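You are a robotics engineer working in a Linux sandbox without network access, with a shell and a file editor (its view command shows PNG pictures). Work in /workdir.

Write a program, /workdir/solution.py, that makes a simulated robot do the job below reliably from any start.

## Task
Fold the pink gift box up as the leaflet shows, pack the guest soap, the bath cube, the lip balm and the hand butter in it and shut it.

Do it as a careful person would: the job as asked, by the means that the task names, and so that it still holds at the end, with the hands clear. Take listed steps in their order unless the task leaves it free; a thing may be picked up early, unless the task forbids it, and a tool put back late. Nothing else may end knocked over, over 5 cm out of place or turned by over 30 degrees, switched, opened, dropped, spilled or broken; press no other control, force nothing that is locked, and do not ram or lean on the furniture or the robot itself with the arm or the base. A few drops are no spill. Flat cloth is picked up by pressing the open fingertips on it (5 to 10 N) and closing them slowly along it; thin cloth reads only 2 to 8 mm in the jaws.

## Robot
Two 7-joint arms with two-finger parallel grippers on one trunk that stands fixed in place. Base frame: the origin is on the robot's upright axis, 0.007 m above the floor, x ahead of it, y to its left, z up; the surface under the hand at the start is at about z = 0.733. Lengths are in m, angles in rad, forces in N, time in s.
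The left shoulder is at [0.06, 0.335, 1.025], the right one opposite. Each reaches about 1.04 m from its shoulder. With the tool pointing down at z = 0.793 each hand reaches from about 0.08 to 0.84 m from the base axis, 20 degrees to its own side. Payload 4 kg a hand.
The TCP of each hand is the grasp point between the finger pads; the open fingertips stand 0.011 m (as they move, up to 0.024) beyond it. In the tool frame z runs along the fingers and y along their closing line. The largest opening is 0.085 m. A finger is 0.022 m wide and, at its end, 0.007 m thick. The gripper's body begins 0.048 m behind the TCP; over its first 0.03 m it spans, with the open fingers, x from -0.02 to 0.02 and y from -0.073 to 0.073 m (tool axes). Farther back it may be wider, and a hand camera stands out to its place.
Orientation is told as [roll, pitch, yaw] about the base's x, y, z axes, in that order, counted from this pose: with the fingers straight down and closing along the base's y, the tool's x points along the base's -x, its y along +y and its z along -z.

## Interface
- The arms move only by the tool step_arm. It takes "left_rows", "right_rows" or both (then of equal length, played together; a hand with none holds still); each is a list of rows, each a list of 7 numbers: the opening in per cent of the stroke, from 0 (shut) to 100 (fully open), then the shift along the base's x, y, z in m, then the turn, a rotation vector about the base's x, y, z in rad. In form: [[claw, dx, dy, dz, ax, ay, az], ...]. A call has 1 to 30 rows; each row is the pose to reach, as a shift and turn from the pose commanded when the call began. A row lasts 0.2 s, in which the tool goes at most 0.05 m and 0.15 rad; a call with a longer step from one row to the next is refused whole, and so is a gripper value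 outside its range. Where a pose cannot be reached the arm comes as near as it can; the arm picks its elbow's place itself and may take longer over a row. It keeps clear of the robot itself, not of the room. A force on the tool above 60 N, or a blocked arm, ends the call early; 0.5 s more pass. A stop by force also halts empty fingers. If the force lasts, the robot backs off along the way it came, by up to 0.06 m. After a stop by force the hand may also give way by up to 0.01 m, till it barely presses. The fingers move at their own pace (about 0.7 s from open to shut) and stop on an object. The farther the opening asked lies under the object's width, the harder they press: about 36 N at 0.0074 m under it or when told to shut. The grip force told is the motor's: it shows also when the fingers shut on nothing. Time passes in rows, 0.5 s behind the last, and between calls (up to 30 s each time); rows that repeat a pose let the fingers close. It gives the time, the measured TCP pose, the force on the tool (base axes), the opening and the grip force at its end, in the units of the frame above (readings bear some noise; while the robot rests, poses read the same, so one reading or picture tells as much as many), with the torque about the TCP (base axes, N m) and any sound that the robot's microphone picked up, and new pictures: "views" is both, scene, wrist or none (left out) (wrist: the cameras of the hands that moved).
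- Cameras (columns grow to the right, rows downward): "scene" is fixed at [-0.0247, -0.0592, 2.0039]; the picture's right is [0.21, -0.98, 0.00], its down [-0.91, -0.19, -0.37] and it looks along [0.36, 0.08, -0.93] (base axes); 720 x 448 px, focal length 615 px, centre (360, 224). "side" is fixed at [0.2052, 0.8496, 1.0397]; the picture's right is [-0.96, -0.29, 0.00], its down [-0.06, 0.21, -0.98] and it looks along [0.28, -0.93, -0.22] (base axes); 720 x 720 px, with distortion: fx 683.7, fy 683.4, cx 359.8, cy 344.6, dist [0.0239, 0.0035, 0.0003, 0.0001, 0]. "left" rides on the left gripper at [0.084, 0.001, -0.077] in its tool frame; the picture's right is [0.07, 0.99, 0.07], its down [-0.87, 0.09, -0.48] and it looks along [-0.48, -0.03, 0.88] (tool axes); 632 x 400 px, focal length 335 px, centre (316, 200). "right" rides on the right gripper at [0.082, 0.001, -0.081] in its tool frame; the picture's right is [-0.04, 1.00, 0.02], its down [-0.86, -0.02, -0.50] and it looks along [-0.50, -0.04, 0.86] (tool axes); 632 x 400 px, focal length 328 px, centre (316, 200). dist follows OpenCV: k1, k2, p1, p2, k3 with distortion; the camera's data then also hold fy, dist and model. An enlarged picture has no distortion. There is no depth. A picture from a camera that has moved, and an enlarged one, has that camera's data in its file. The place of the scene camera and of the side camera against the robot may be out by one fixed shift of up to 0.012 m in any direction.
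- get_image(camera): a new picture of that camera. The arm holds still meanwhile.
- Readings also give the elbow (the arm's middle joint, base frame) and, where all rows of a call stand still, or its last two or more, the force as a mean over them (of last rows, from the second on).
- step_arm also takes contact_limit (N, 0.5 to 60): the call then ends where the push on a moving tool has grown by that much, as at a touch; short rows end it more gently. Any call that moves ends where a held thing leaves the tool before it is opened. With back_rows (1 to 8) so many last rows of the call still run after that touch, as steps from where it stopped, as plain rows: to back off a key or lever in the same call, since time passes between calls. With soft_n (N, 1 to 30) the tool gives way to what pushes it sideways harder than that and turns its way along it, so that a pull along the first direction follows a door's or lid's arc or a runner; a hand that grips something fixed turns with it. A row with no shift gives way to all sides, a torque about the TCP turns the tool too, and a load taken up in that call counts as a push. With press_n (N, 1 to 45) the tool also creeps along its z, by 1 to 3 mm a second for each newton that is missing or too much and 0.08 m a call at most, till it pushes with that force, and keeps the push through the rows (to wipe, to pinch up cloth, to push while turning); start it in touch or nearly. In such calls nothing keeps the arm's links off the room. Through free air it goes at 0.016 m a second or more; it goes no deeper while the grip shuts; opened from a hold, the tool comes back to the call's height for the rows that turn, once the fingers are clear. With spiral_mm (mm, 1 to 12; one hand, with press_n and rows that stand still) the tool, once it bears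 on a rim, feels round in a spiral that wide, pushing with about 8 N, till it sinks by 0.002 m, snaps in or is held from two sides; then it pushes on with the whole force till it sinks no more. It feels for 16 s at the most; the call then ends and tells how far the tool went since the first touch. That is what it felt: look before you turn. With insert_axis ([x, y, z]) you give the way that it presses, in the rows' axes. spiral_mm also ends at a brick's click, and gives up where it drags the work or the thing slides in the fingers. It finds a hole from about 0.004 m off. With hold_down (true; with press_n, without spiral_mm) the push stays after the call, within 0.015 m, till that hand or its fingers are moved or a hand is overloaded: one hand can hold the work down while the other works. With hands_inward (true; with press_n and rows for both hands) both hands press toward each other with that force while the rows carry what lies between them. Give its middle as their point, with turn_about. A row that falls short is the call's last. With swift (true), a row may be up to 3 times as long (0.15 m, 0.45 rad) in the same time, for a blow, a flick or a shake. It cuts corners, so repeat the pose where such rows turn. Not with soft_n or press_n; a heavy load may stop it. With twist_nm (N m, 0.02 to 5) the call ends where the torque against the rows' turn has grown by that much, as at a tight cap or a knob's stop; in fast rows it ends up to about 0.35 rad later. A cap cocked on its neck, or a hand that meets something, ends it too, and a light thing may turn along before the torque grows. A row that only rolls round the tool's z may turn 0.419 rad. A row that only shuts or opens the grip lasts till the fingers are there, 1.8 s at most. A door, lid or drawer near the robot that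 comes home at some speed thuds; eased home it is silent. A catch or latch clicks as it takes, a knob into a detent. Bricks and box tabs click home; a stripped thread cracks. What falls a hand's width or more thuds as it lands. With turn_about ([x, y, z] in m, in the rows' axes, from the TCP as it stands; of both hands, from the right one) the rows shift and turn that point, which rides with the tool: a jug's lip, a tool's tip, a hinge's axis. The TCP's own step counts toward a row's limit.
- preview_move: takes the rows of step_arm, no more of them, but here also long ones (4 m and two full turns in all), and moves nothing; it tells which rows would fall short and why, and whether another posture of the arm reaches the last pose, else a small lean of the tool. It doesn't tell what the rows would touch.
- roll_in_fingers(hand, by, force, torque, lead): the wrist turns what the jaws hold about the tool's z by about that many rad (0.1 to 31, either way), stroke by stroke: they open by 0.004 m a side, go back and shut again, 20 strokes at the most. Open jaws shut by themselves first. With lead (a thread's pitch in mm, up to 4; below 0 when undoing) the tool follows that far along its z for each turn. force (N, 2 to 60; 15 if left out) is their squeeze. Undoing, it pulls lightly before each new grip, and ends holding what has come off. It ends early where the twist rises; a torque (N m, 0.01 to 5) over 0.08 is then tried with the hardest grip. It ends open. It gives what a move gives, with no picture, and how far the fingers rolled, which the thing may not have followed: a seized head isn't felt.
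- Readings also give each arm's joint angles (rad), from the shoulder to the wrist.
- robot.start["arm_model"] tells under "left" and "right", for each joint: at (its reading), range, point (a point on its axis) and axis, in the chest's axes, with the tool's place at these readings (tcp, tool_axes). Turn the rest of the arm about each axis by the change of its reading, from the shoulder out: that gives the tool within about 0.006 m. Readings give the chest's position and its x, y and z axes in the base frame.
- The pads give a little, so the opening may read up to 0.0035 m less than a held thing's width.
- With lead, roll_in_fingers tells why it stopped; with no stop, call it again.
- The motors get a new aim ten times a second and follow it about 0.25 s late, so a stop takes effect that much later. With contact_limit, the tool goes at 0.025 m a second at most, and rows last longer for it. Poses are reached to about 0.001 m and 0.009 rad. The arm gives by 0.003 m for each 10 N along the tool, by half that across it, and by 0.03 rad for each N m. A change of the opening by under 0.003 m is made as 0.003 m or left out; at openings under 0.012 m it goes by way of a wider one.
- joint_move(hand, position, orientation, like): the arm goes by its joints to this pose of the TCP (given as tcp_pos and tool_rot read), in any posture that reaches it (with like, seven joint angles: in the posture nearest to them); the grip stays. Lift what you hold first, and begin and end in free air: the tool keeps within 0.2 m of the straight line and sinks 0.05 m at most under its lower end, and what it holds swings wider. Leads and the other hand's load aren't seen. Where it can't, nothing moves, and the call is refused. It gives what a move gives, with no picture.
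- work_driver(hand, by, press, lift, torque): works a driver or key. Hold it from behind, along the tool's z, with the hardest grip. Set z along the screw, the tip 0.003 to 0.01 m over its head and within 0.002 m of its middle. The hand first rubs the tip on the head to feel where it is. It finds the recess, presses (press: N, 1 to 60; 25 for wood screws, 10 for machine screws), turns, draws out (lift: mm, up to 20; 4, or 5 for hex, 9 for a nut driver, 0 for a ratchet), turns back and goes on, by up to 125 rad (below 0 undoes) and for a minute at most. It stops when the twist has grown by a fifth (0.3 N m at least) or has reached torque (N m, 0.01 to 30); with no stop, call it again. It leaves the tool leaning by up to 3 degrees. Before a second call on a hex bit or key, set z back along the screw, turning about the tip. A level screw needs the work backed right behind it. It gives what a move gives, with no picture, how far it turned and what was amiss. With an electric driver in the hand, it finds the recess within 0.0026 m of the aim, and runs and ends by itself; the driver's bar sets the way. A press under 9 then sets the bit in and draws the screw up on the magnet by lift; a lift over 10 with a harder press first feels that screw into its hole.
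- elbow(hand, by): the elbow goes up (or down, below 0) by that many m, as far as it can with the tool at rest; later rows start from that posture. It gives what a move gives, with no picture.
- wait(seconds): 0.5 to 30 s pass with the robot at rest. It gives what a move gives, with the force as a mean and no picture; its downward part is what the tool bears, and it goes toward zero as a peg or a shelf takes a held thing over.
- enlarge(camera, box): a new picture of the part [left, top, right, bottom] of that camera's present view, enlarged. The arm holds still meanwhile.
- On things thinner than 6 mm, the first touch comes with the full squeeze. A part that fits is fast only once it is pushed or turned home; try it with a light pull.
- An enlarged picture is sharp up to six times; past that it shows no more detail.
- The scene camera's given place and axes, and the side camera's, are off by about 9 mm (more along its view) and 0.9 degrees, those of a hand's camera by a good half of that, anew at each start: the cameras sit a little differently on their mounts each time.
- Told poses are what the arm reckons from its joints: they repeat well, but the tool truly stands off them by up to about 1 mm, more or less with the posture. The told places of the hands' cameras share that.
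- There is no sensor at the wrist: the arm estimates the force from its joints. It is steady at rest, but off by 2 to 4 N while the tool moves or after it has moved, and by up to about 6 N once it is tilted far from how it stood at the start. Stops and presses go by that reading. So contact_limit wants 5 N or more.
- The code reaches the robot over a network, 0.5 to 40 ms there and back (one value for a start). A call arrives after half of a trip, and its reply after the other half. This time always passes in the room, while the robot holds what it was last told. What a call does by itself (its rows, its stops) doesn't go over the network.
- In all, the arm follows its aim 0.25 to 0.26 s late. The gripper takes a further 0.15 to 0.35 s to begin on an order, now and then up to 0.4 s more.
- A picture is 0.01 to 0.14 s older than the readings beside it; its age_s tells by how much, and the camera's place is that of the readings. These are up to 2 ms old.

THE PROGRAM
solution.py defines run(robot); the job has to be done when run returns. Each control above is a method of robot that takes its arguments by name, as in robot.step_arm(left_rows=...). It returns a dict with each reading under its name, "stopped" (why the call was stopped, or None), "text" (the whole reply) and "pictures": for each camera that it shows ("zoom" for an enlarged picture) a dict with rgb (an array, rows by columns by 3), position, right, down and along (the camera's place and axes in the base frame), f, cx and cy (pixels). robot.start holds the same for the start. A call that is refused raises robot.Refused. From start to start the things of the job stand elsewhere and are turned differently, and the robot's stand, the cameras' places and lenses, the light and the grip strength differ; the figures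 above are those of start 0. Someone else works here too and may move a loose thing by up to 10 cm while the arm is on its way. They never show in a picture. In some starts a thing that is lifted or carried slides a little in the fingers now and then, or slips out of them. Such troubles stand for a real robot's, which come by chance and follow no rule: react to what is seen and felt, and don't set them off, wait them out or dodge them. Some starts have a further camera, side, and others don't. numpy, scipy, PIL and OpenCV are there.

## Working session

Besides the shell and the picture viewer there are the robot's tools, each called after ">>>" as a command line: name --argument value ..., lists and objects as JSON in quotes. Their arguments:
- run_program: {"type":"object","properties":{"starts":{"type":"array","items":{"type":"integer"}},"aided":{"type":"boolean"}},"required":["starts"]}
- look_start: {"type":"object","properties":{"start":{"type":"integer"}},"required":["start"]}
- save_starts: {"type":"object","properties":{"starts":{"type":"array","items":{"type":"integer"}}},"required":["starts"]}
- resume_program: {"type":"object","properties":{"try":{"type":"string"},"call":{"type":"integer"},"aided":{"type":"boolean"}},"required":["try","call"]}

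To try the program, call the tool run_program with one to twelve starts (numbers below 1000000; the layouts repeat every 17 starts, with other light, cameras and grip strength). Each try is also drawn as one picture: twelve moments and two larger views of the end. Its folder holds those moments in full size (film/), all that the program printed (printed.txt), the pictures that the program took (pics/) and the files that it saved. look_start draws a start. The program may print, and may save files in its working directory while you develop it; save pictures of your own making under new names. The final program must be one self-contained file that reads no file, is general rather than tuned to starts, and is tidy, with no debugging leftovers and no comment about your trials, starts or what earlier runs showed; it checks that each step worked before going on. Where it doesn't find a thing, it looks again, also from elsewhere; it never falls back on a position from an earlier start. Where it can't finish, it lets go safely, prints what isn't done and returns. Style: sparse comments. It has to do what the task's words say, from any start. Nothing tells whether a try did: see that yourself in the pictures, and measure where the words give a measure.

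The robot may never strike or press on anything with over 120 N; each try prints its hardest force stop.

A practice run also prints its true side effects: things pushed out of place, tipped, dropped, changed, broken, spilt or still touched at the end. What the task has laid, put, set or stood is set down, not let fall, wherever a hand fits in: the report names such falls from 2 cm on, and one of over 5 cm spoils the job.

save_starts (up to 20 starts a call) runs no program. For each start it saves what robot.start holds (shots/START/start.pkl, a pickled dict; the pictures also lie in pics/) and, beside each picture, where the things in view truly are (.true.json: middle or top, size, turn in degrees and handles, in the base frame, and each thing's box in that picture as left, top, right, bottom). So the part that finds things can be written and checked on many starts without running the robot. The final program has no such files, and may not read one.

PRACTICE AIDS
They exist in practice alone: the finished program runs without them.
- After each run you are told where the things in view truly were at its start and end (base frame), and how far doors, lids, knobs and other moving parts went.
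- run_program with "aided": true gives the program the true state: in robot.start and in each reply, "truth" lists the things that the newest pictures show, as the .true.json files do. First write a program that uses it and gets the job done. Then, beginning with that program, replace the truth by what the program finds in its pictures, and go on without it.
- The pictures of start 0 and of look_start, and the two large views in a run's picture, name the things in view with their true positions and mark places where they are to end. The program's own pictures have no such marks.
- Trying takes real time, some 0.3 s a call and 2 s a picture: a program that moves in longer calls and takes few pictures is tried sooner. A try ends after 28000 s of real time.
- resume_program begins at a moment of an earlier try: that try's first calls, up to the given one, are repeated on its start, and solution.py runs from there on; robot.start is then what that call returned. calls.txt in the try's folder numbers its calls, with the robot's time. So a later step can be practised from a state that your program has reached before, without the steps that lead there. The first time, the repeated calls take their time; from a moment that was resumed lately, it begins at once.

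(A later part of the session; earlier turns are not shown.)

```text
truly, at the end (base frame, m): pink gift box middle [0.446, 0.171, 0.749], turned -89.0 degrees; guest soap middle [0.469, 0.14, 0.76], turned 90.0 degrees; pink gift box inside top [0.45, 0.171, 0.751], turned -89.0 degrees; bath cube middle [0.427, 0.136, 0.762], turned 0.0 degrees; lip balm middle [0.429, 0.21, 0.76], turned 1.0 degrees; hand butter middle [0.47, 0.211, 0.762], turned -9.0 degrees; pink gift box right wall top middle [0.448, 0.084, 0.808], turned to 83.8 degrees (shut 90.0, open 0.0); pink gift box left wall top middle [0.445, 0.259, 0.807], turned to 93.3 degrees (shut 90.0, open 0.0); pink gift box right outer wall middle [0.448, 0.08, 0.778], turned to 89.5 degrees (shut 90.0, open 0.0); pink gift box right lid wing middle [0.448, 0.093, 0.784], turned to 93.9 degrees (shut 90.0, open 0.0); pink gift box right inner wall middle [0.448, 0.087, 0.779], turned to 95.4 degrees (shut 90.0, open 0.0); pink gift box left outer wall middle [0.445, 0.262, 0.778], turned to 89.5 degrees (shut 90.0, open 0.0); pink gift box right front ear middle [0.417, 0.083, 0.777], turned to 89.5 degrees (shut 90.0, open 0.0); pink gift box left lid wing middle [0.446, 0.249, 0.784], turned to 94.7 degrees (shut 90.0, open 0.0); pink gift box left front ear middle [0.414, 0.258, 0.777], turned to 89.5 degrees (shut 90.0, open 0.0); pink gift box right back ear middle [0.478, 0.084, 0.776], turned to 89.5 degrees (shut 90.0, open 0.0)
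truly, parts that move: pink gift box front wall turns from 90 (shut) to 0 (open) degrees: 0 at the start, 0 to 146.2 on the way, 89.3 at the end; pink gift box back wall turns from 90 (shut) to 0 (open) degrees: -0 at the start, -0 to 150.3 on the way, 91.1 at the end; pink gift box left outer wall turns from 90 (shut) to 0 (open) degrees: -0 at the start, -0.1 to 90.4 on the way, 89.5 at the end; pink gift box right outer wall turns from 90 (shut) to 0 (open) degrees: -0 at the start, -0 to 90.5 on the way, 89.5 at the end; pink gift box left front ear turns from 90 (shut) to 0 (open) degrees: -0 at the start, -27.5 to 159.1 on the way, 89.5 at the end; pink gift box left back ear turns from 90 (shut) to 0 (open) degrees: 0 at the start, -33.1 to 154.1 on the way, 89.5 at the end; pink gift box right front ear turns from 90 (shut) to 0 (open) degrees: -0 at the start, -27.5 to 158.5 on the way, 89.5 at the end; pink gift box right back ear turns from 90 (shut) to 0 (open) degrees: 0 at the start, -33.1 to 156.7 on the way, 89.5 at the end
The box is folded, packed and shut.

start 109: the program ran to its end; ended at 708 s after 549 calls; force stops 0; side effects: none; picture: runs/044_start109/film.png
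truly, at the start (base frame, m): pink gift box middle [0.441, 0.19, 0.735], turned -94.0 degrees; guest soap middle [0.48, -0.123, 0.747], turned 8.0 degrees; pink gift box inside top [0.445, 0.189, 0.736], turned -94.0 degrees; bath cube middle [0.388, -0.188, 0.748], turned -92.0 degrees; lip balm middle [0.388, -0.123, 0.747], turned -86.0 degrees; hand butter middle [0.479, -0.184, 0.749], turned -86.0 degrees; pink gift box back wall middle [0.524, 0.184, 0.735], turned to -0.0 degrees (shut 90.0, open 0.0); pink gift box left back ear middle [0.529, 0.295, 0.735], turned to 0.0 degrees (shut 90.0, open 0.0); pink gift box lid middle [0.605, 0.179, 0.735], turned to -0.0 degrees (shut 90.0, open 0.0); pink gift box left outer wall middle [0.448, 0.309, 0.735], turned to -0.0 degrees (shut 90.0, open 0.0); pink gift box left lid wing middle [0.612, 0.28, 0.735], turned to 0.0 degrees (shut 90.0, open 0.0); pink gift box right back ear middle [0.515, 0.074, 0.735], turned to 0.0 degrees (shut 90.0, open 0.0); pink gift box left wall top middle [0.45, 0.342, 0.735], turned to 0.0 degrees (shut 90.0, open 0.0); pink gift box front wall middle [0.358, 0.195, 0.735], turned to 0.0 degrees (shut 90.0, open 0.0); pink gift box right outer wall middle [0.433, 0.07, 0.735], turned to -0.0 degrees (shut 90.0, open 0.0); pink gift box right lid wing middle [0.599, 0.079, 0.735], turned to 0.0 degrees (shut 90.0, open 0.0)
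truly, at the end (base frame, m): pink gift box middle [0.429, 0.198, 0.735], turned -88.0 degrees; guest soap middle [0.45, -0.118, 0.747], turned 7.0 degrees; pink gift box inside top [0.433, 0.198, 0.736], turned -88.0 degrees; bath cube middle [0.388, -0.188, 0.748], turned -92.0 degrees; lip balm middle [0.386, -0.121, 0.747], turned -85.0 degrees; hand butter middle [0.479, -0.184, 0.749], turned -86.0 degrees; pink gift box left lid wing middle [0.48, 0.3, 0.846], turned to 0.1 degrees (shut 90.0, open 0.0); pink gift box right lid wing middle [0.487, 0.099, 0.846], turned to 0.1 degrees (shut 90.0, open 0.0); pink gift box left wall top middle [0.427, 0.285, 0.793], turned to 89.8 degrees (shut 90.0, open 0.0); pink gift box right wall top middle [0.432, 0.11, 0.793], turned to 90.8 degrees (shut 90.0, open 0.0); pink gift box left outer wall middle [0.427, 0.289, 0.764], turned to 89.5 degrees (shut 90.0, open 0.0); pink gift box left inner wall middle [0.427, 0.282, 0.764], turned to 89.5 degrees (shut 90.0, open 0.0); pink gift box right outer wall middle [0.432, 0.107, 0.764], turned to 89.5 degrees (shut 90.0, open 0.0); pink gift box left front ear middle [0.396, 0.284, 0.762], turned to 89.5 degrees (shut 90.0, open 0.0); pink gift box left back ear middle [0.457, 0.286, 0.763], turned to 89.5 degrees (shut 90.0, open 0.0); pink gift box right inner wall middle [0.432, 0.114, 0.764], turned to 88.5 degrees (shut 90.0, open 0.0)
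truly, parts that move: pink gift box back wall turns from 90 (shut) to 0 (open) degrees: -0 at the start, -0 to 151.4 on the way, 89.4 at the end; pink gift box left back ear turns from 90 (shut) to 0 (open) degrees: 0 at the start, -38.3 to 157.4 on the way, 89.5 at the end; pink gift box lid turns from 90 (shut) to 0 (open) degrees: -0 at the start, -0.4 to 7.6 on the way, 0.9 at the end; pink gift box left outer wall turns from 90 (shut) to 0 (open) degrees: -0 at the start, -0.1 to 90.5 on the way, 89.5 at the end; pink gift box left lid wing turns from 90 (shut) to 0 (open) degrees: 0 at the start, 0 to 0.1 on the way, 0.1 at the end; pink gift box right back ear turns from 90 (shut) to 0 (open) degrees: 0 at the start, -38.3 to 156.3 on the way, 89.5 at the end; pink gift box left wall top turns from 90 (shut) to 0 (open) degrees: 0 at the start, 0 to 98.8 on the way, 89.8 at the end; pink gift box front wall turns from 90 (shut) to 0 (open) degrees: 0 at the start, 0 to 146.8 on the way, 90.2 at the end
445.3 FAILED ['run', 'run', 'pack', 'pick'] the guest soap could not be gripped
525.0 FAILED ['run', 'run', 'pack', 'pick'] the guest soap could not be gripped
609.9 FAILED ['run', 'run', 'pack', 'pick'] the guest soap could not be gripped
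689.5 FAILED ['run', 'run', 'pack', 'pick'] the guest soap could not be gripped
707.7 FAILED ['<module>', 'run', 'run', 'pack'] the guest soap did not get into the box
Not done: packing the guest soap, packing the bath cube, packing the lip balm, packing the hand butter, shutting the box (the guest soap did not get into the box).

start 111: the program ran to its end; ended at 698 s after 468 calls; force stops 0; side effects: none; picture: runs/044_start111/film.png
truly, at the start (base frame, m): pink gift box middle [0.396, 0.293, 0.744], turned -102.0 degrees; guest soap middle [0.421, -0.048, 0.756], turned -2.0 degrees; pink gift box inside top [0.4, 0.292, 0.745], turned -102.0 degrees; bath cube middle [0.321, -0.1, 0.758], turned -102.0 degrees; lip balm middle [0.333, -0.033, 0.755], turned -96.0 degrees; hand butter middle [0.41, -0.111, 0.757], turned -96.0 degrees; gift tray middle [0.372, -0.071, 0.749], turned -96.0 degrees; pink gift box back wall middle [0.478, 0.276, 0.744], turned to -0.0 degrees (shut 90.0, open 0.0); pink gift box left back ear middle [0.499, 0.385, 0.744], turned to 0.0 degrees (shut 90.0, open 0.0); pink gift box left outer wall middle [0.421, 0.41, 0.744], turned to -0.0 degrees (shut 90.0, open 0.0); pink gift box lid middle [0.557, 0.259, 0.744], turned to -0.0 degrees (shut 90.0, open 0.0); pink gift box front wall middle [0.315, 0.31, 0.744], turned to 0.0 degrees (shut 90.0, open 0.0); pink gift box left wall top middle [0.427, 0.442, 0.744], turned to 0.0 degrees (shut 90.0, open 0.0); pink gift box left lid wing middle [0.578, 0.358, 0.744], turned to 0.0 degrees (shut 90.0, open 0.0); pink gift box right back ear middle [0.453, 0.167, 0.744], turned to 0.0 degrees (shut 90.0, open 0.0); pink gift box right lid wing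 middle [0.537, 0.16, 0.744], turned to 0.0 degrees (shut 90.0, open 0.0)
truly, at the end (base frame, m): pink gift box middle [0.449, 0.156, 0.744], turned -89.0 degrees; guest soap middle [0.471, 0.122, 0.755], turned 89.0 degrees; pink gift box inside top [0.453, 0.156, 0.745], turned -89.0 degrees; bath cube middle [0.427, 0.12, 0.757], turned 0.0 degrees; lip balm middle [0.429, 0.189, 0.754], turned -16.0 degrees; hand butter middle [0.473, 0.193, 0.756], turned -16.0 degrees; pink gift box left wall top middle [0.448, 0.244, 0.802], turned to 93.7 degrees (shut 90.0, open 0.0); pink gift box right wall top middle [0.45, 0.068, 0.802], turned to 88.2 degrees (shut 90.0, open 0.0); pink gift box left outer wall middle [0.448, 0.247, 0.773], turned to 89.5 degrees (shut 90.0, open 0.0); pink gift box left lid wing middle [0.449, 0.233, 0.779], turned to 96.3 degrees (shut 90.0, open 0.0); pink gift box right outer wall middle [0.45, 0.065, 0.773], turned to 89.5 degrees (shut 90.0, open 0.0); pink gift box left inner wall middle [0.448, 0.24, 0.773], turned to 85.6 degrees (shut 90.0, open 0.0); pink gift box left front ear middle [0.418, 0.243, 0.772], turned to 89.5 degrees (shut 90.0, open 0.0); pink gift box right lid wing middle [0.451, 0.078, 0.779], turned to 94.7 degrees (shut 90.0, open 0.0); pink gift box right inner wall middle [0.45, 0.072, 0.774], turned to 91.1 degrees (shut 90.0, open 0.0); pink gift box right front ear middle [0.419, 0.068, 0.772], turned to 89.5 degrees (shut 90.0, open 0.0)
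truly, parts that move: pink gift box back wall turns from 90 (shut) to 0 (open) degrees: -0 at the start, -0 to 147.4 on the way, 91.1 at the end; pink gift box left back ear turns from 90 (shut) to 0 (open) degrees: 0 at the start, -24.6 to 156.1 on the way, 89.5 at the end; pink gift box left outer wall turns from 90 (shut) to 0 (open) degrees: -0 at the start, -0.1 to 90.4 on the way, 89.5 at the end; pink gift box lid turns from 90 (shut) to 0 (open) degrees: -0 at the start, -1.7 to 91.4 on the way, 91.3 at the end; pink gift box front wall turns from 90 (shut) to 0 (open) degrees: 0 at the start, 0 to 145.4 on the way, 89.3 at the end; pink gift box left wall top turns from 90 (shut) to 0 (open) degrees: 0 at the start, 0 to 98.8 on the way, 93.7 at the end; pink gift box left lid wing turns from 90 (shut) to 0 (open) degrees: 0 at the start, 0 to 163 on the way, 96.3 at the end; pink gift box right back ear turns from 90 (shut) to 0 (open) degrees: 0 at the start, -24.6 to 156 on the way, 89.5 at the end
The box is folded, packed and shut.

start 112: the program ran to its end; ended at 694 s after 466 calls; force stops 0; side effects: none; picture: runs/044_start112/film.png
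truly, at the start (base frame, m): pink gift box middle [0.375, 0.281, 0.738], turned -109.0 degrees; guest soap middle [0.453, -0.014, 0.751], turned 18.0 degrees; pink gift box inside top [0.378, 0.28, 0.74], turned -109.0 degrees; bath cube middle [0.371, -0.101, 0.752], turned -82.0 degrees; lip balm middle [0.359, -0.03, 0.749], turned -76.0 degrees; hand butter middle [0.464, -0.08, 0.75], turned -76.0 degrees; gift tray middle [0.412, -0.054, 0.743], turned -76.0 degrees; pink gift box back wall middle [0.453, 0.255, 0.738], turned to -0.0 degrees (shut 90.0, open 0.0); pink gift box lid middle [0.53, 0.229, 0.738], turned to -0.0 degrees (shut 90.0, open 0.0); pink gift box left back ear middle [0.487, 0.36, 0.738], turned to 0.0 degrees (shut 90.0, open 0.0); pink gift box right lid wing middle [0.499, 0.133, 0.738], turned to 0.0 degrees (shut 90.0, open 0.0); pink gift box left lid wing middle [0.563, 0.324, 0.738], turned to 0.0 degrees (shut 90.0, open 0.0); pink gift box right back ear middle [0.416, 0.15, 0.738], turned to 0.0 degrees (shut 90.0, open 0.0); pink gift box left outer wall middle [0.413, 0.395, 0.738], turned to -0.0 degrees (shut 90.0, open 0.0); pink gift box right inner wall middle [0.316, 0.107, 0.738], turned to 0.0 degrees (shut 90.0, open 0.0); pink gift box tuck flap middle [0.604, 0.204, 0.738], turned to -0.0 degrees (shut 90.0, open 0.0)
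truly, at the end (base frame, m): pink gift box middle [0.446, 0.164, 0.738], turned -89.0 degrees; guest soap middle [0.469, 0.132, 0.75], turned 90.0 degrees; pink gift box inside top [0.45, 0.164, 0.74], turned -89.0 degrees; bath cube middle [0.425, 0.127, 0.751], turned 0.0 degrees; lip balm middle [0.425, 0.202, 0.748], turned 5.0 degrees; hand butter middle [0.469, 0.202, 0.75], turned 8.0 degrees; pink gift box right wall top middle [0.447, 0.076, 0.797], turned to 85.5 degrees (shut 90.0, open 0.0); pink gift box left wall top middle [0.444, 0.252, 0.796], turned to 93.7 degrees (shut 90.0, open 0.0); pink gift box right outer wall middle [0.447, 0.073, 0.768], turned to 89.5 degrees (shut 90.0, open 0.0); pink gift box left outer wall middle [0.444, 0.255, 0.768], turned to 89.5 degrees (shut 90.0, open 0.0); pink gift box left lid wing middle [0.445, 0.242, 0.773], turned to 95.3 degrees (shut 90.0, open 0.0); pink gift box right lid wing middle [0.448, 0.087, 0.773], turned to 96.3 degrees (shut 90.0, open 0.0); pink gift box right inner wall middle [0.447, 0.08, 0.768], turned to 93.8 degrees (shut 90.0, open 0.0); pink gift box left front ear middle [0.414, 0.251, 0.766], turned to 89.5 degrees (shut 90.0, open 0.0); pink gift box right front ear middle [0.417, 0.076, 0.766], turned to 89.5 degrees (shut 90.0, open 0.0); pink gift box left inner wall middle [0.444, 0.248, 0.767], turned to 85.5 degrees (shut 90.0, open 0.0)
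truly, parts that move: pink gift box back wall turns from 90 (shut) to 0 (open) degrees: -0 at the start, -0 to 151.4 on the way, 91.1 at the end; pink gift box lid turns from 90 (shut) to 0 (open) degrees: -0 at the start, -1.5 to 91.4 on the way, 91.3 at the end; pink gift box left back ear turns from 90 (shut) to 0 (open) degrees: 0 at the start, -38.3 to 156 on the way, 89.5 at the end; pink gift box right lid wing turns from 90 (shut) to 0 (open) degrees: 0 at the start, -14.2 to 164.7 on the way, 96.3 at the end; pink gift box left lid wing turns from 90 (shut) to 0 (open) degrees: 0 at the start, 0 to 161.2 on the way, 95.3 at the end; pink gift box right back ear turns from 90 (shut) to 0 (open) degrees: 0 at the start, -38.3 to 156.2 on the way, 89.5 at the end; pink gift box left outer wall turns from 90 (shut) to 0 (open) degrees: -0 at the start, -0.1 to 90.4 on the way, 89.5 at the end; pink gift box right inner wall turns from 90 (shut) to 0 (open) degrees: 0 at the start, -0.1 to 110.1 on the way, 93.8 at the end
The box is folded, packed and shut.

start 116: the program ran to its end; ended at 74 s after 64 calls; force stops 0; side effects: none; picture: runs/044_start116/film.png
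truly, at the start (base frame, m): pink gift box middle [0.316, 0.218, 0.748], turned -101.0 degrees; guest soap middle [0.425, -0.152, 0.76], turned -16.0 degrees; pink gift box inside top [0.32, 0.217, 0.75], turned -101.0 degrees; bath cube middle [0.307, -0.173, 0.761], turned -116.0 degrees; lip balm middle [0.334, -0.113, 0.76], turned -110.0 degrees; hand butter middle [0.399, -0.209, 0.761], turned -110.0 degrees; gift tray middle [0.367, -0.16, 0.753], turned -110.0 degrees; pink gift box lid middle [0.477, 0.186, 0.748], turned to -0.0 degrees (shut 90.0, open 0.0); pink gift box right lid wing middle [0.458, 0.087, 0.748], turned to 0.0 degrees (shut 90.0, open 0.0); pink gift box back wall middle [0.398, 0.202, 0.748], turned to -0.0 degrees (shut 90.0, open 0.0); pink gift box right back ear middle [0.375, 0.093, 0.748], turned to 0.0 degrees (shut 90.0, open 0.0); pink gift box tuck flap middle [0.554, 0.171, 0.748], turned to -0.0 degrees (shut 90.0, open 0.0); pink gift box right outer wall middle [0.293, 0.1, 0.748], turned to -0.0 degrees (shut 90.0, open 0.0); pink gift box left lid wing middle [0.497, 0.285, 0.748], turned to 0.0 degrees (shut 90.0, open 0.0); pink gift box left back ear middle [0.418, 0.311, 0.748], turned to 0.0 degrees (shut 90.0, open 0.0); pink gift box right wall top middle [0.286, 0.069, 0.748], turned to 0.0 degrees (shut 90.0, open 0.0)
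truly, at the end (base frame, m): pink gift box middle [0.362, 0.209, 0.748], turned -99.0 degrees; guest soap middle [0.425, -0.152, 0.76], turned -16.0 degrees; pink gift box inside top [0.366, 0.208, 0.75], turned -99.0 degrees; bath cube middle [0.307, -0.173, 0.761], turned -116.0 degrees; lip balm middle [0.334, -0.113, 0.76], turned -110.0 degrees; hand butter middle [0.399, -0.209, 0.761], turned -110.0 degrees; pink gift box left inner wall middle [0.391, 0.391, 0.748], turned to -0.0 degrees (shut 90.0, open 0.0); pink gift box right inner wall middle [0.334, 0.027, 0.748], turned to -0.0 degrees (shut 90.0, open 0.0); pink gift box left wall top middle [0.386, 0.36, 0.748], turned to 0.3 degrees (shut 90.0, open 0.0); pink gift box right wall top middle [0.339, 0.059, 0.748], turned to 0.3 degrees (shut 90.0, open 0.0); pink gift box left outer wall middle [0.381, 0.328, 0.748], turned to -0.0 degrees (shut 90.0, open 0.0); pink gift box right outer wall middle [0.344, 0.091, 0.748], turned to -0.0 degrees (shut 90.0, open 0.0); pink gift box left front ear middle [0.299, 0.332, 0.748], turned to 0.0 degrees (shut 90.0, open 0.0); pink gift box right front ear middle [0.264, 0.112, 0.748], turned to 0.0 degrees (shut 90.0, open 0.0); pink gift box left back ear middle [0.46, 0.306, 0.748], turned to 0.0 degrees (shut 90.0, open 0.0); pink gift box right back ear middle [0.426, 0.087, 0.748], turned to 0.0 degrees (shut 90.0, open 0.0)
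truly, parts that move: pink gift box lid turns from 90 (shut) to 0 (open) degrees: -0 at the start, -0 to -0 on the way, -0 at the end; pink gift box right lid wing turns from 90 (shut) to 0 (open) degrees: 0 at the start, 0 to 0 on the way, 0 at the end; pink gift box back wall turns from 90 (shut) to 0 (open) degrees: -0 at the start, -0 to -0 on the way, -0 at the end; pink gift box right back ear turns from 90 (shut) to 0 (open) degrees: 0 at the start, 0 to 0 on the way, 0 at the end; pink gift box tuck flap turns from 90 (shut) to 0 (open) degrees: -0 at the start, -0 to -0 on the way, -0 at the end; pink gift box right outer wall turns from 90 (shut) to 0 (open) degrees: -0 at the start, -0 to -0 on the way, -0 at the end; pink gift box left lid wing turns from 90 (shut) to 0 (open) degrees: 0 at the start, 0 to 0 on the way, 0 at the end; pink gift box left back ear turns from 90 (shut) to 0 (open) degrees: 0 at the start, 0 to 0 on the way, 0 at the end
25.8 FAILED ['drag_blank', 'drag_blank'] an arm was stopped: out of reach
47.1 FAILED ['drag_blank', 'drag_blank'] an arm was stopped: out of reach
66.4 FAILED ['drag_blank', 'drag_blank'] an arm was stopped: out of reach
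Not done: folding the box, packing the guest soap, packing the bath cube, packing the lip balm, packing the hand butter, shutting the box (an arm was stopped: out of reach).

start 118: the program ran to its end; ended at 691 s after 460 calls; force stops 0; side effects: none; picture: runs/044_start118/film.png
truly, at the start (base frame, m): pink gift box middle [0.409, 0.134, 0.74], turned -137.0 degrees; guest soap middle [0.45, -0.234, 0.752], turned -4.0 degrees; pink gift box inside top [0.411, 0.131, 0.741], turned -137.0 degrees; bath cube middle [0.337, -0.277, 0.754], turned -104.0 degrees; lip balm middle [0.351, -0.215, 0.752], turned -98.0 degrees; hand butter middle [0.437, -0.292, 0.754], turned -98.0 degrees; gift tray middle [0.394, -0.253, 0.745], turned -98.0 degrees; pink gift box lid middle [0.521, 0.014, 0.74], turned to -0.0 degrees (shut 90.0, open 0.0); pink gift box left lid wing middle [0.595, 0.082, 0.74], turned to 0.0 degrees (shut 90.0, open 0.0); pink gift box back wall middle [0.465, 0.073, 0.74], turned to -0.0 degrees (shut 90.0, open 0.0); pink gift box left back ear middle [0.546, 0.15, 0.74], turned to 0.0 degrees (shut 90.0, open 0.0); pink gift box tuck flap middle [0.574, -0.043, 0.74], turned to -0.0 degrees (shut 90.0, open 0.0); pink gift box right lid wing middle [0.448, -0.055, 0.74], turned to 0.0 degrees (shut 90.0, open 0.0); pink gift box left outer wall middle [0.496, 0.216, 0.74], turned to -0.0 degrees (shut 90.0, open 0.0); pink gift box right back ear middle [0.383, -0.001, 0.74], turned to 0.0 degrees (shut 90.0, open 0.0); pink gift box left wall top middle [0.52, 0.238, 0.74], turned to 0.0 degrees (shut 90.0, open 0.0)
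truly, at the end (base frame, m): pink gift box middle [0.447, 0.11, 0.74], turned -89.0 degrees; guest soap middle [0.471, 0.078, 0.751], turned 90.0 degrees; pink gift box inside top [0.451, 0.11, 0.741], turned -89.0 degrees; bath cube middle [0.427, 0.073, 0.753], turned 90.0 degrees; lip balm middle [0.428, 0.147, 0.751], turned -15.0 degrees; hand butter middle [0.469, 0.148, 0.752], turned -15.0 degrees; pink gift box right wall top middle [0.449, 0.023, 0.798], turned to 92.8 degrees (shut 90.0, open 0.0); pink gift box left wall top middle [0.445, 0.198, 0.798], turned to 93.2 degrees (shut 90.0, open 0.0); pink gift box right outer wall middle [0.449, 0.019, 0.769], turned to 89.5 degrees (shut 90.0, open 0.0); pink gift box left outer wall middle [0.445, 0.201, 0.769], turned to 89.5 degrees (shut 90.0, open 0.0); pink gift box right lid wing middle [0.45, 0.032, 0.775], turned to 93.0 degrees (shut 90.0, open 0.0); pink gift box right inner wall middle [0.449, 0.026, 0.769], turned to 86.4 degrees (shut 90.0, open 0.0); pink gift box left lid wing middle [0.446, 0.188, 0.775], turned to 95.0 degrees (shut 90.0, open 0.0); pink gift box right front ear middle [0.419, 0.022, 0.768], turned to 89.5 degrees (shut 90.0, open 0.0); pink gift box left front ear middle [0.415, 0.197, 0.768], turned to 89.5 degrees (shut 90.0, open 0.0); pink gift box left inner wall middle [0.445, 0.194, 0.769], turned to 86.1 degrees (shut 90.0, open 0.0)
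truly, parts that move: pink gift box lid turns from 90 (shut) to 0 (open) degrees: -0 at the start, -1.8 to 91.4 on the way, 91.3 at the end; pink gift box left lid wing turns from 90 (shut) to 0 (open) degrees: 0 at the start, 0 to 161.2 on the way, 95 at the end; pink gift box back wall turns from 90 (shut) to 0 (open) degrees: -0 at the start, -0 to 152.3 on the way, 91.1 at the end; pink gift box left back ear turns from 90 (shut) to 0 (open) degrees: 0 at the start, -44.1 to 156.7 on the way, 90.1 at the end; pink gift box tuck flap turns from 90 (shut) to 0 (open) degrees: -0 at the start, -0 to 122.4 on the way, 88.2 at the end; pink gift box right lid wing turns from 90 (shut) to 0 (open) degrees: 0 at the start, -15.6 to 162.5 on the way, 93 at the end; pink gift box left outer wall turns from 90 (shut) to 0 (open) degrees: -0 at the start, -0.1 to 90.4 on the way, 89.5 at the end; pink gift box right back ear turns from 90 (shut) to 0 (open) degrees: 0 at the start, -44.1 to 157.8 on the way, 89.5 at the end
The box is folded, packed and shut.
```

```bash
cd /workdir/runs && for s in 102 109; do grep -A7 -m1 GIFT 044_start$s/log.txt | cut -c1-130; done; echo; grep "DRAG\|LOOK\|reach" 044_start107/log.txt | head -9 | cut -c1-200; echo; head -4 044_start116/log.txt | cut -c1-260; grep -h DRAG 044_start1{02,03,04,05,08,09,11,12,18}/log.txt
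```

```text
GIFT d35 guest soap [443 -129] 55x36 yaw -86 reach 230 [0 -0] [0.054, 0.035, 0.019]
GIFT d38 guest soap [412 -126] 55x36 yaw -87 reach 208 [-0 0] [0.054, 0.035, 0.019]
425.9 pick Re[0 -0 7]F[-1 -0 1] stopped in row 5 (right hand): the force on the tool changed by as much as was asked; the commande
GIFT d41 guest soap [412 -126] 55x36 yaw -87 reach 208 [-0 0] [0.054, 0.035, 0.019]
438.2 pick Re[0 0 7]F[-2 -2 1] stopped in row 5 (right hand): the force on the tool changed by as much as was asked; the commanded
GIFT d44 guest soap [412 -126] 55x36 yaw -87 reach 209 [-0 -0] [0.054, 0.035, 0.019]
450.8 pick Re[-1 0 7]F[-1 -2 2] stopped in row 5 (right hand): the force on the tool changed by as much as was asked; the commande
GIFT d47 guest soap [412 -126] 55x36 yaw -88 reach 209 [-0 0] [0.054, 0.035, 0.019]
GIFT d32 guest soap [481 -125] 53x35 yaw -82 reach 227 [-1 2] [0.054, 0.035, 0.019]
GIFT d34 guest soap [452 -120] 54x34 yaw -83 reach 238 [-2 2] [0.054, 0.035, 0.019]
403.4 pick Re[-0 1 6]F[2 0 2] stopped in row 5 (right hand): the force on the tool changed by as much as was asked; the commanded 
GIFT d36 guest soap [452 -120] 54x35 yaw -83 reach 238 [-2 2] [0.054, 0.035, 0.019]
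413.5 pick Re[-1 0 6]F[2 -1 0] stopped in row 5 (right hand): the force on the tool changed by as much as was asked; the commanded
GIFT d38 guest soap [452 -120] 54x35 yaw -83 reach 238 [-2 2] [0.054, 0.035, 0.019]
423.7 pick Re[1 -0 6]F[1 1 0] stopped in row 5 (right hand): the force on the tool changed by as much as was asked; the commanded 
GIFT d40 guest soap [452 -120] 54x34 yaw -83 reach 238 [-2 2] [0.054, 0.035, 0.019]

DRAG [487 90 738 -42] goal [457 150 738 -92] now [469 103 738 -52]
DRAG [469 103 738 -52] goal [457 150 738 -92] now [450 113 738 -70]
DRAG [450 113 738 -70] goal [457 150 738 -92] now [454 125 738 -75]
100.3 LOOK d14 ck_crease moved 1 match 0.87
118.5 LOOK d15 ck_crease moved 5 match 0.80 f~16 bw~-1 err [-0.3, 1.6, 16.1, -0.5, 16.0]
130.4 LOOK d17 ront_wall moved 5 match 0.91 fw~59 bw~15
157.2 LOOK d18 ront_wall moved 1 match 0.86 fw~88
161.1 back_wall Re[-0 -21 69]F[1 1 -2] right hand out of reach, approached as far as the arm can: row 7 (row 7: joint 4 at its end (1 is at the shoulder); short by 0.035 m and 0.0 rad)
161.1 FAILED ['raise_back_wall'] an arm was stopped: out of reach

3.3 park box[-68 -134 6 -11 0]
6.4 park box[-68 -134 6 -11 0]
7.4 ght_blank box[-68 -134 6 -11 0]
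10.8 ind_blank box[-3 -3 -0 0 0]
DRAG [403 162 737 -143] goal [379 186 737 -96] now [382 187 732 -93]
DRAG [382 187 732 -93] goal [379 186 737 -96] now [381 186 732 -96]
DRAG [465 178 740 -106] goal [453 190 740 -92] now [456 191 734 -92]
DRAG [387 217 743 -94] goal [393 193 743 -92] now [394 199 740 -93]
DRAG [372 163 752 -39] goal [372 199 752 -96] now [375 191 742 -79]
DRAG [375 191 742 -79] goal [372 199 752 -96] now [378 195 742 -90]
DRAG [378 195 742 -90] goal [372 199 752 -96] now [379 196 742 -92]
DRAG [410 360 740 -58] goal [380 288 740 -88] now [384 289 747 -87]
DRAG [384 289 747 -87] goal [380 288 740 -88] now [379 287 746 -88]
DRAG [440 189 734 -94] goal [422 189 734 -92] now [424 190 733 -92]
DRAG [397 294 743 -102] goal [373 270 743 -92] now [374 272 741 -91]
DRAG [376 278 742 -108] goal [394 278 742 -92] now [392 279 736 -95]
DRAG [410 135 742 -137] goal [428 147 742 -92] now [429 148 738 -92]
```

```bash
cd /workdir/runs && for r in 044_start107 044_start105 044_start102 044_start108 044_start118 040_start11 043_start8; do echo $r $(grep "rag_blank Le" $r/log.txt | head -1 | cut -c1-100); done; grep "reach" 044_start116/log.txt | head -1 | cut -c1-330; grep -B8 -m1 DRAG 044_start107/log.txt | cut -c1-120
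```

```text
044_start107 27.9 rag_blank Le[-3 -1 6]F[-8 -2 16] Re[6 7 9]F[7 7 14] box[-22 -2 1 -10 0]
044_start105 27.1 rag_blank Le[-6 -4 9]F[-12 -7 26] Re[5 7 9]F[7 3 17] box[-18 28 1 -39 0]
044_start102 25.9 rag_blank Le[-7 4 8]F[-5 5 20] Re[-0 -3 8]F[4 -4 18] box[-2 -34 1 47 0]
044_start108 24.4 rag_blank Le[-3 -2 8]F[-5 -6 22] Re[3 5 9]F[6 3 13] box[45 -59 1 -28 0]
044_start118 26.6 rag_blank Le[-7 5 9]F[-7 4 18] Re[-0 -2 8]F[3 -4 18] box[-24 5 1 44 0]
040_start11 37.7 rag_blank Le[-3 9 8]F[-3 9 16] Re[-1 -5 8]F[4 -11 19] box[-23 27 1 16 0]
043_start8 26.6 rag_blank Le[-2 -4 8]F[-7 -13 18] Re[2 8 9]F[1 6 13] box[-4 6 1 -7 0]
25.8 rag_blank Le[-2 -9 8]F[-2 -14 22] Lrot[0 -0 -7] Re[2 -43 8]F[1 -8 17] Rrot[0 -0 -7] box[-4 38 1 1 0] right hand out of reach, approached as far as the arm can: row 7 (row 7: joint 7 at its end (1 is at the shoulder); short by 0.007 m and 0.017 rad)
3.9 park box[59 39 -0 48 0]
7.0 park box[59 39 -0 48 0]
8.0 ght_blank box[59 39 -0 48 0]
21.6 touch Le[0 0 22]F[-1 2 4] stopped in row 10 (left hand): the force on the tool changed by as much as was asked; the
24.2 touch Re[0 -1 22]F[1 2 0] stopped in row 10 (right hand): the force on the tool changed by as much as was asked; th
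27.9 rag_blank Le[-3 -1 6]F[-8 -2 16] Re[6 7 9]F[7 7 14] box[-22 -2 1 -10 0]
30.1 rag_blank box[45 15 1 40 0]
31.2 rag_blank box[45 15 1 40 0]
DRAG [487 90 738 -42] goal [457 150 738 -92] now [469 103 738 -52]
```

```bash
cd /workdir/dev && wc -l a_base.py b_eyes.py c_job.py d_dev.py && cat a_base.py
```

```text
  231 a_base.py
  298 b_eyes.py
  708 c_job.py
   66 d_dev.py
 1303 total
"""Folds the pink gift box, packs the four gifts and shuts the lid.

Lengths are in mm and angles in degrees. The box frame has its origin on the table under the
middle of the box's floor, x along the box to the right, y toward the lid and z up.
"""
import re
from collections import namedtuple
from contextlib import suppress
from functools import partial
from itertools import product
from types import SimpleNamespace

import cv2
import numpy as np
from scipy.spatial.transform import Rotation

SIDE = {'left': -1, 'right': 1}
OTHER = {'left': 'right', 'right': 'left'}
CAMERAS = ('left', 'right', 'scene')
TOOL_DOWN = np.diag([-1., 1., -1.])
CARD = 3.0
Gift = namedtuple('Gift', 'hue hue_range saturation colour_heights area is_round place')
GIFTS = {
    'guest soap': Gift(270, 32, .27, (7, 24), 2000, False, (33, 22)),
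    'bath cube': Gift(52, 24, .45, (7, 27), 1200, False, (36, -21)),
    'lip balm': Gift(128, 32, .3, (16, 22), 1000, True, (-37, -20)),
    'hand butter': Gift(26, 20, .5, (18, 26), 1150, True, (-37, 23)),
}
HARDEST_AIMS = (('right', -17, -10, 177, 30, 34), ('right', 241, -6, 45, 42, 0), ('right', 105, 237, 18, 55, 0),
                ('right', 30, -39, 113, 0, -7), ('right', 120, 15, 16, 40, -14), ('left', 120, 15, 16, 40, -14),
                ('left', 75, 18, 16, 15, -14), ('left', 160, 110, 130, 60, 0))
HAND_ROOM = ((10, -122), (50, -122), (240, -20), (240, 10), (-235, -6), (170, 268))
SIDE_CREASES = ('outer wall', 'wall top', 'inner wall')
WALL_FOOT = np.array([90.8, 1.5])


class Failed(Exception):
    pass


def check(condition, trouble):
    if not condition:
        raise Failed(trouble)


def vec(*a):
    return np.array(a, float)


def rot(x=0., y=0., z=0.):
    return cv2.Rodrigues(np.radians(vec(x, y, z)))[0]


def polar(r, a):
    return r * vec(np.cos(np.radians(a)), np.sin(np.radians(a)))


def wrap(a, period=360):
    return (a + period / 2) % period - period / 2


def span(a, b, step):
    return np.linspace(a, b, int(np.ceil(abs(b - a) / step)) + 1)


def make_panels():
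    """name: (parent, point on the crease, axis of the crease, outline on the flat blank)"""
    def whole(half):
        return half + [(-x, y) for x, y in half[::-1]]

    panels = {
        'floor': ('table', (0, 54), (-1, 0), whole([(90.8, -54), (90.8, 54)])),
        'front wall': ('floor', (0, -54), (-1, 0), whole([(4, -101.7), (9, -106), (10.5, -111.4),
                                                          (87.5, -111.4), (87.5, -54)])),
        'back wall': ('table', (0, 54), (1, 0), whole([(87.5, 54), (87.5, 112)])),
        'lid': ('back wall', (0, 112), (1, 0), whole([(79.5, 112), (79.5, 216.3)])),
        'tuck flap': ('lid', (0, 216.3), (1, 0), whole([(75, 216.3), (75, 247), (72, 257),
                                                        (63.5, 265.2), (53, 267.7)])),
    }
    ear = [(87.5, 56.5), (133, 56.5), (136.5, 60.5), (136.5, 94), (112, 107.5), (87.5, 110)]
    wing = [(79.5, 114), (88, 115), (103.5, 124), (116.5, 139.5), (128, 158), (128, 192.5), (79.5, 209)]
    for side, s in SIDE.items():
        for name, parent, at, outline in (
                ('front ear', 'front wall', 87.5, [(x, -y) for x, y in ear[::-1]]),
                ('back ear', 'back wall', 87.5, ear),
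                ('lid wing', 'lid', 79.5, wing),
                ('outer wall', 'floor', 90.8, [(90.8, -55), (148.7, -55.3), (148.7, 55.3), (90.8, 55)]),
                ('wall top', side + ' outer wall', 148.7, [(148.7, -51), (155.5, -51), (155.5, 51), (148.7, 51)]),
                ('inner wall', side + ' wall top', 155.5, [(155.5, -51), (210.7, -48), (210.7, 48), (155.5, 51)])):
            panels[f'{side} {name}'] = (parent, (s * at, 0), (0, -s), [(s * x, y) for x, y in outline[::s]])
    return panels


PANELS = make_panels()


def tip_offset(gap):
    """How far the fingertips stand beyond the TCP at this opening."""
    return np.sqrt(57.5 ** 2 - (gap / 2 - 5.7) ** 2) - 33


def finger_standoff(end, angle):
    """From the middle of the shut fingertips to the middle of a wall they touch; 180 is square on."""
    corners = ((6.5, 0), (13, 6)) if end > 0 else ((11, 0),)
    return CARD / 2 + max(corner @ polar(1, 90 - angle) for corner in np.array(corners))


def tool_pose(aim):
    """An aim is fingertip x, y, z, lean of the wrist along x and y, yaw and gap, in the base frame."""
    axes = rot(-aim[4], aim[3]) @ rot(z=aim[5]) @ TOOL_DOWN
    return aim[:3] - axes[:, 2] * tip_offset(aim[6]), axes


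def raised(aim, by):
    return aim + vec(0, 0, by, 0, 0, 0, 0)


def reach_margin(hand, aim):
    """Roughly how many mm the arm has to spare at this aim, before its elbow or wrist is at an end."""
    place, axes = tool_pose(aim)
    line = place - 309.5 * axes[:, 2] - (60, -335 * SIDE[hand], 1025)
    length = np.linalg.norm(line)
    line /= length
    up = vec(0, 0, 1) - line[2] * line
    bend = np.arccos(np.clip((length ** 2 + 314.4 ** 2 - 420.8 ** 2) / (2 * length * 314.4), -1, 1))
    forearm = np.cos(bend) * line - np.sin(bend) * up / np.linalg.norm(up)
    return min(length - 245, 730 - length, 4 * (117 - np.degrees(np.arccos(forearm @ axes[:, 2]))))


def turn_between(a, b):
    return Rotation.from_matrix(b @ a.T).as_rotvec()


class Arms:
    def __init__(self, robot):
        self.robot = robot
        self.reading = robot.start
        self.aim = {h: self.measured(h, vec(0, 0, 0, 0, 0, 0, 85)) for h in SIDE}
        self.clicks = 0

    def measured(self, hand, near=None):
        """The aim at which the hand stands, with the gap and the winding of the aim `near`."""
        near = self.aim[hand] if near is None else near
        turn = Rotation.from_euler('xyz', self.reading[hand + '_tool_rot']).as_matrix()
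        up = turn[:, 2]
        lean = up[:2] * np.degrees(np.arccos(np.clip(up[2], -1, 1))) / max(np.hypot(*up[:2]), 1e-9)
        flat = rot(lean[1], -lean[0]) @ turn
        yaw = near[5] + wrap(np.degrees(np.arctan2(flat[1, 0], flat[0, 0])) - near[5])
        tip = 1000 * vec(*self.reading[hand + '_tcp_pos']) - up * tip_offset(near[6])
        return np.r_[tip, lean, yaw, near[6]]

    def gap(self, hand):
        return max(0., 1000 * self.reading[hand + '_finger_gap'])

    def force(self, hand):
        return vec(*self.reading[hand + '_wrist_force'])

    def grips(self, hand):
        return self.gap(hand) > 1.3 and self.reading[hand + '_gripper_force'] > 9

    def move(self, ways, step=45., hold=0, carrying=False, **options):
        """Leads each hand through its list of aims, at most `step` mm a row; tells what stopped it."""
        ways = {h: np.reshape(way, (-1, 7)) for h, way in ways.items()}
        goals = [{h: way[min(i, len(way) - 1)] for h, way in ways.items()} for i in range(max(map(len, ways.values())))]
        goals += goals[-1:] * hold
        for _ in range(20):
            rows = self.rows_through(goals, step)[:30]
            for h in ways:
                rows = self.spare_elbow(h, rows)
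            call = {}
            for h in ways:
                place, axes = tool_pose(self.aim[h])
                call[h + '_rows'] = [np.r_[goals[i][h][6] / .85, (tool_pose(row[h])[0] - place) / 1000,
                                           turn_between(axes, tool_pose(row[h])[1])].tolist() for i, row in rows]
            self.call('step_arm', **call, **options)
            stop, short = self.reading['stopped'], 'out of reach' in self.reading['text']
            ended = re.search(r'row (\d+)', stop or '')
            i, row = rows[min(int(ended[1]), len(rows)) - 1 if ended else -1]
            for h in ways:
                measured = self.measured(h, row[h])
                astray = np.linalg.norm((measured - row[h])[:3]) > 2.5 + 1.6 * np.linalg.norm(self.force(h))
                self.aim[h] = measured if stop or short or astray else row[h].copy()
            if short and max(np.linalg.norm((self.aim[h] - rows[-1][1][h])[:6]) for h in ways) > 5:
                return 'out of reach'
            if stop and (carrying or 'left the tool' not in stop):
                return stop
            goals = goals[i + (row is goals[i] and not stop):]
            if not goals:
                return None
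        return 'no headway'

    def rows_through(self, goals, step):
        rows, now = [], self.aim
        for i, goal in enumerate(goals):
            count = 1
            for h in goal:
                shift, turn = np.linalg.norm((goal[h] - now[h])[:6].reshape(2, 3), axis=1)
                reach = abs(tip_offset(goal[h][6]) - tip_offset(now[h][6]))
                count = max(count, shift / step, turn / 8.3, (shift + reach + .45 * turn) / 49)
            count = int(np.ceil(count - 1e-6))
            rows += [(i, {h: now[h] + (goal[h] - now[h]) * k / count for h in goal}) for k in range(1, count)]
            rows.append((i, goal))
            now = goal
        return rows

    def spare_elbow(self, hand, rows):
        """Long turns of the hand can sink the elbow to the table: lifts it, and keeps as many rows as are safe."""
        turns = [np.linalg.norm((row[hand] - self.aim[hand])[3:6]) for _, row in rows]
        if self.reading[hand + '_elbow'][2] < .98 and max(turns) > 15:
            with suppress(Failed):
                self.call('elbow', hand=hand, by=.12)
        safe = max(20, 230 * (self.reading[hand + '_elbow'][2] - .85))
        return rows[:next((i for i, turn in enumerate(turns) if turn > safe), None)]

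    def unwind(self, hand, aim):
        """Goes to the aim by the joints, into the posture with the elbow up and out."""
        place, axes = tool_pose(aim)
        angles = Rotation.from_matrix(axes @ TOOL_DOWN).as_euler('xyz')
        self.call('joint_move', hand=hand, position=(place / 1000).tolist(), orientation=angles.tolist(),
                  like=[-.5, .4, -.8, 1.7, .3, 1.3, 1.2])
        self.aim[hand] = self.measured(hand, aim)

    def wait(self, seconds):
        self.call('wait', seconds=seconds)

    def call(self, control, **arguments):
        try:
            self.reading = getattr(self.robot, control)(**arguments)
        except self.robot.Refused as refusal:
            raise Failed(f'a move was refused: {refusal}') from refusal
        self.clicks += sum(line.count('click') for line in self.reading['text'].splitlines() if 'heard' in line)
```

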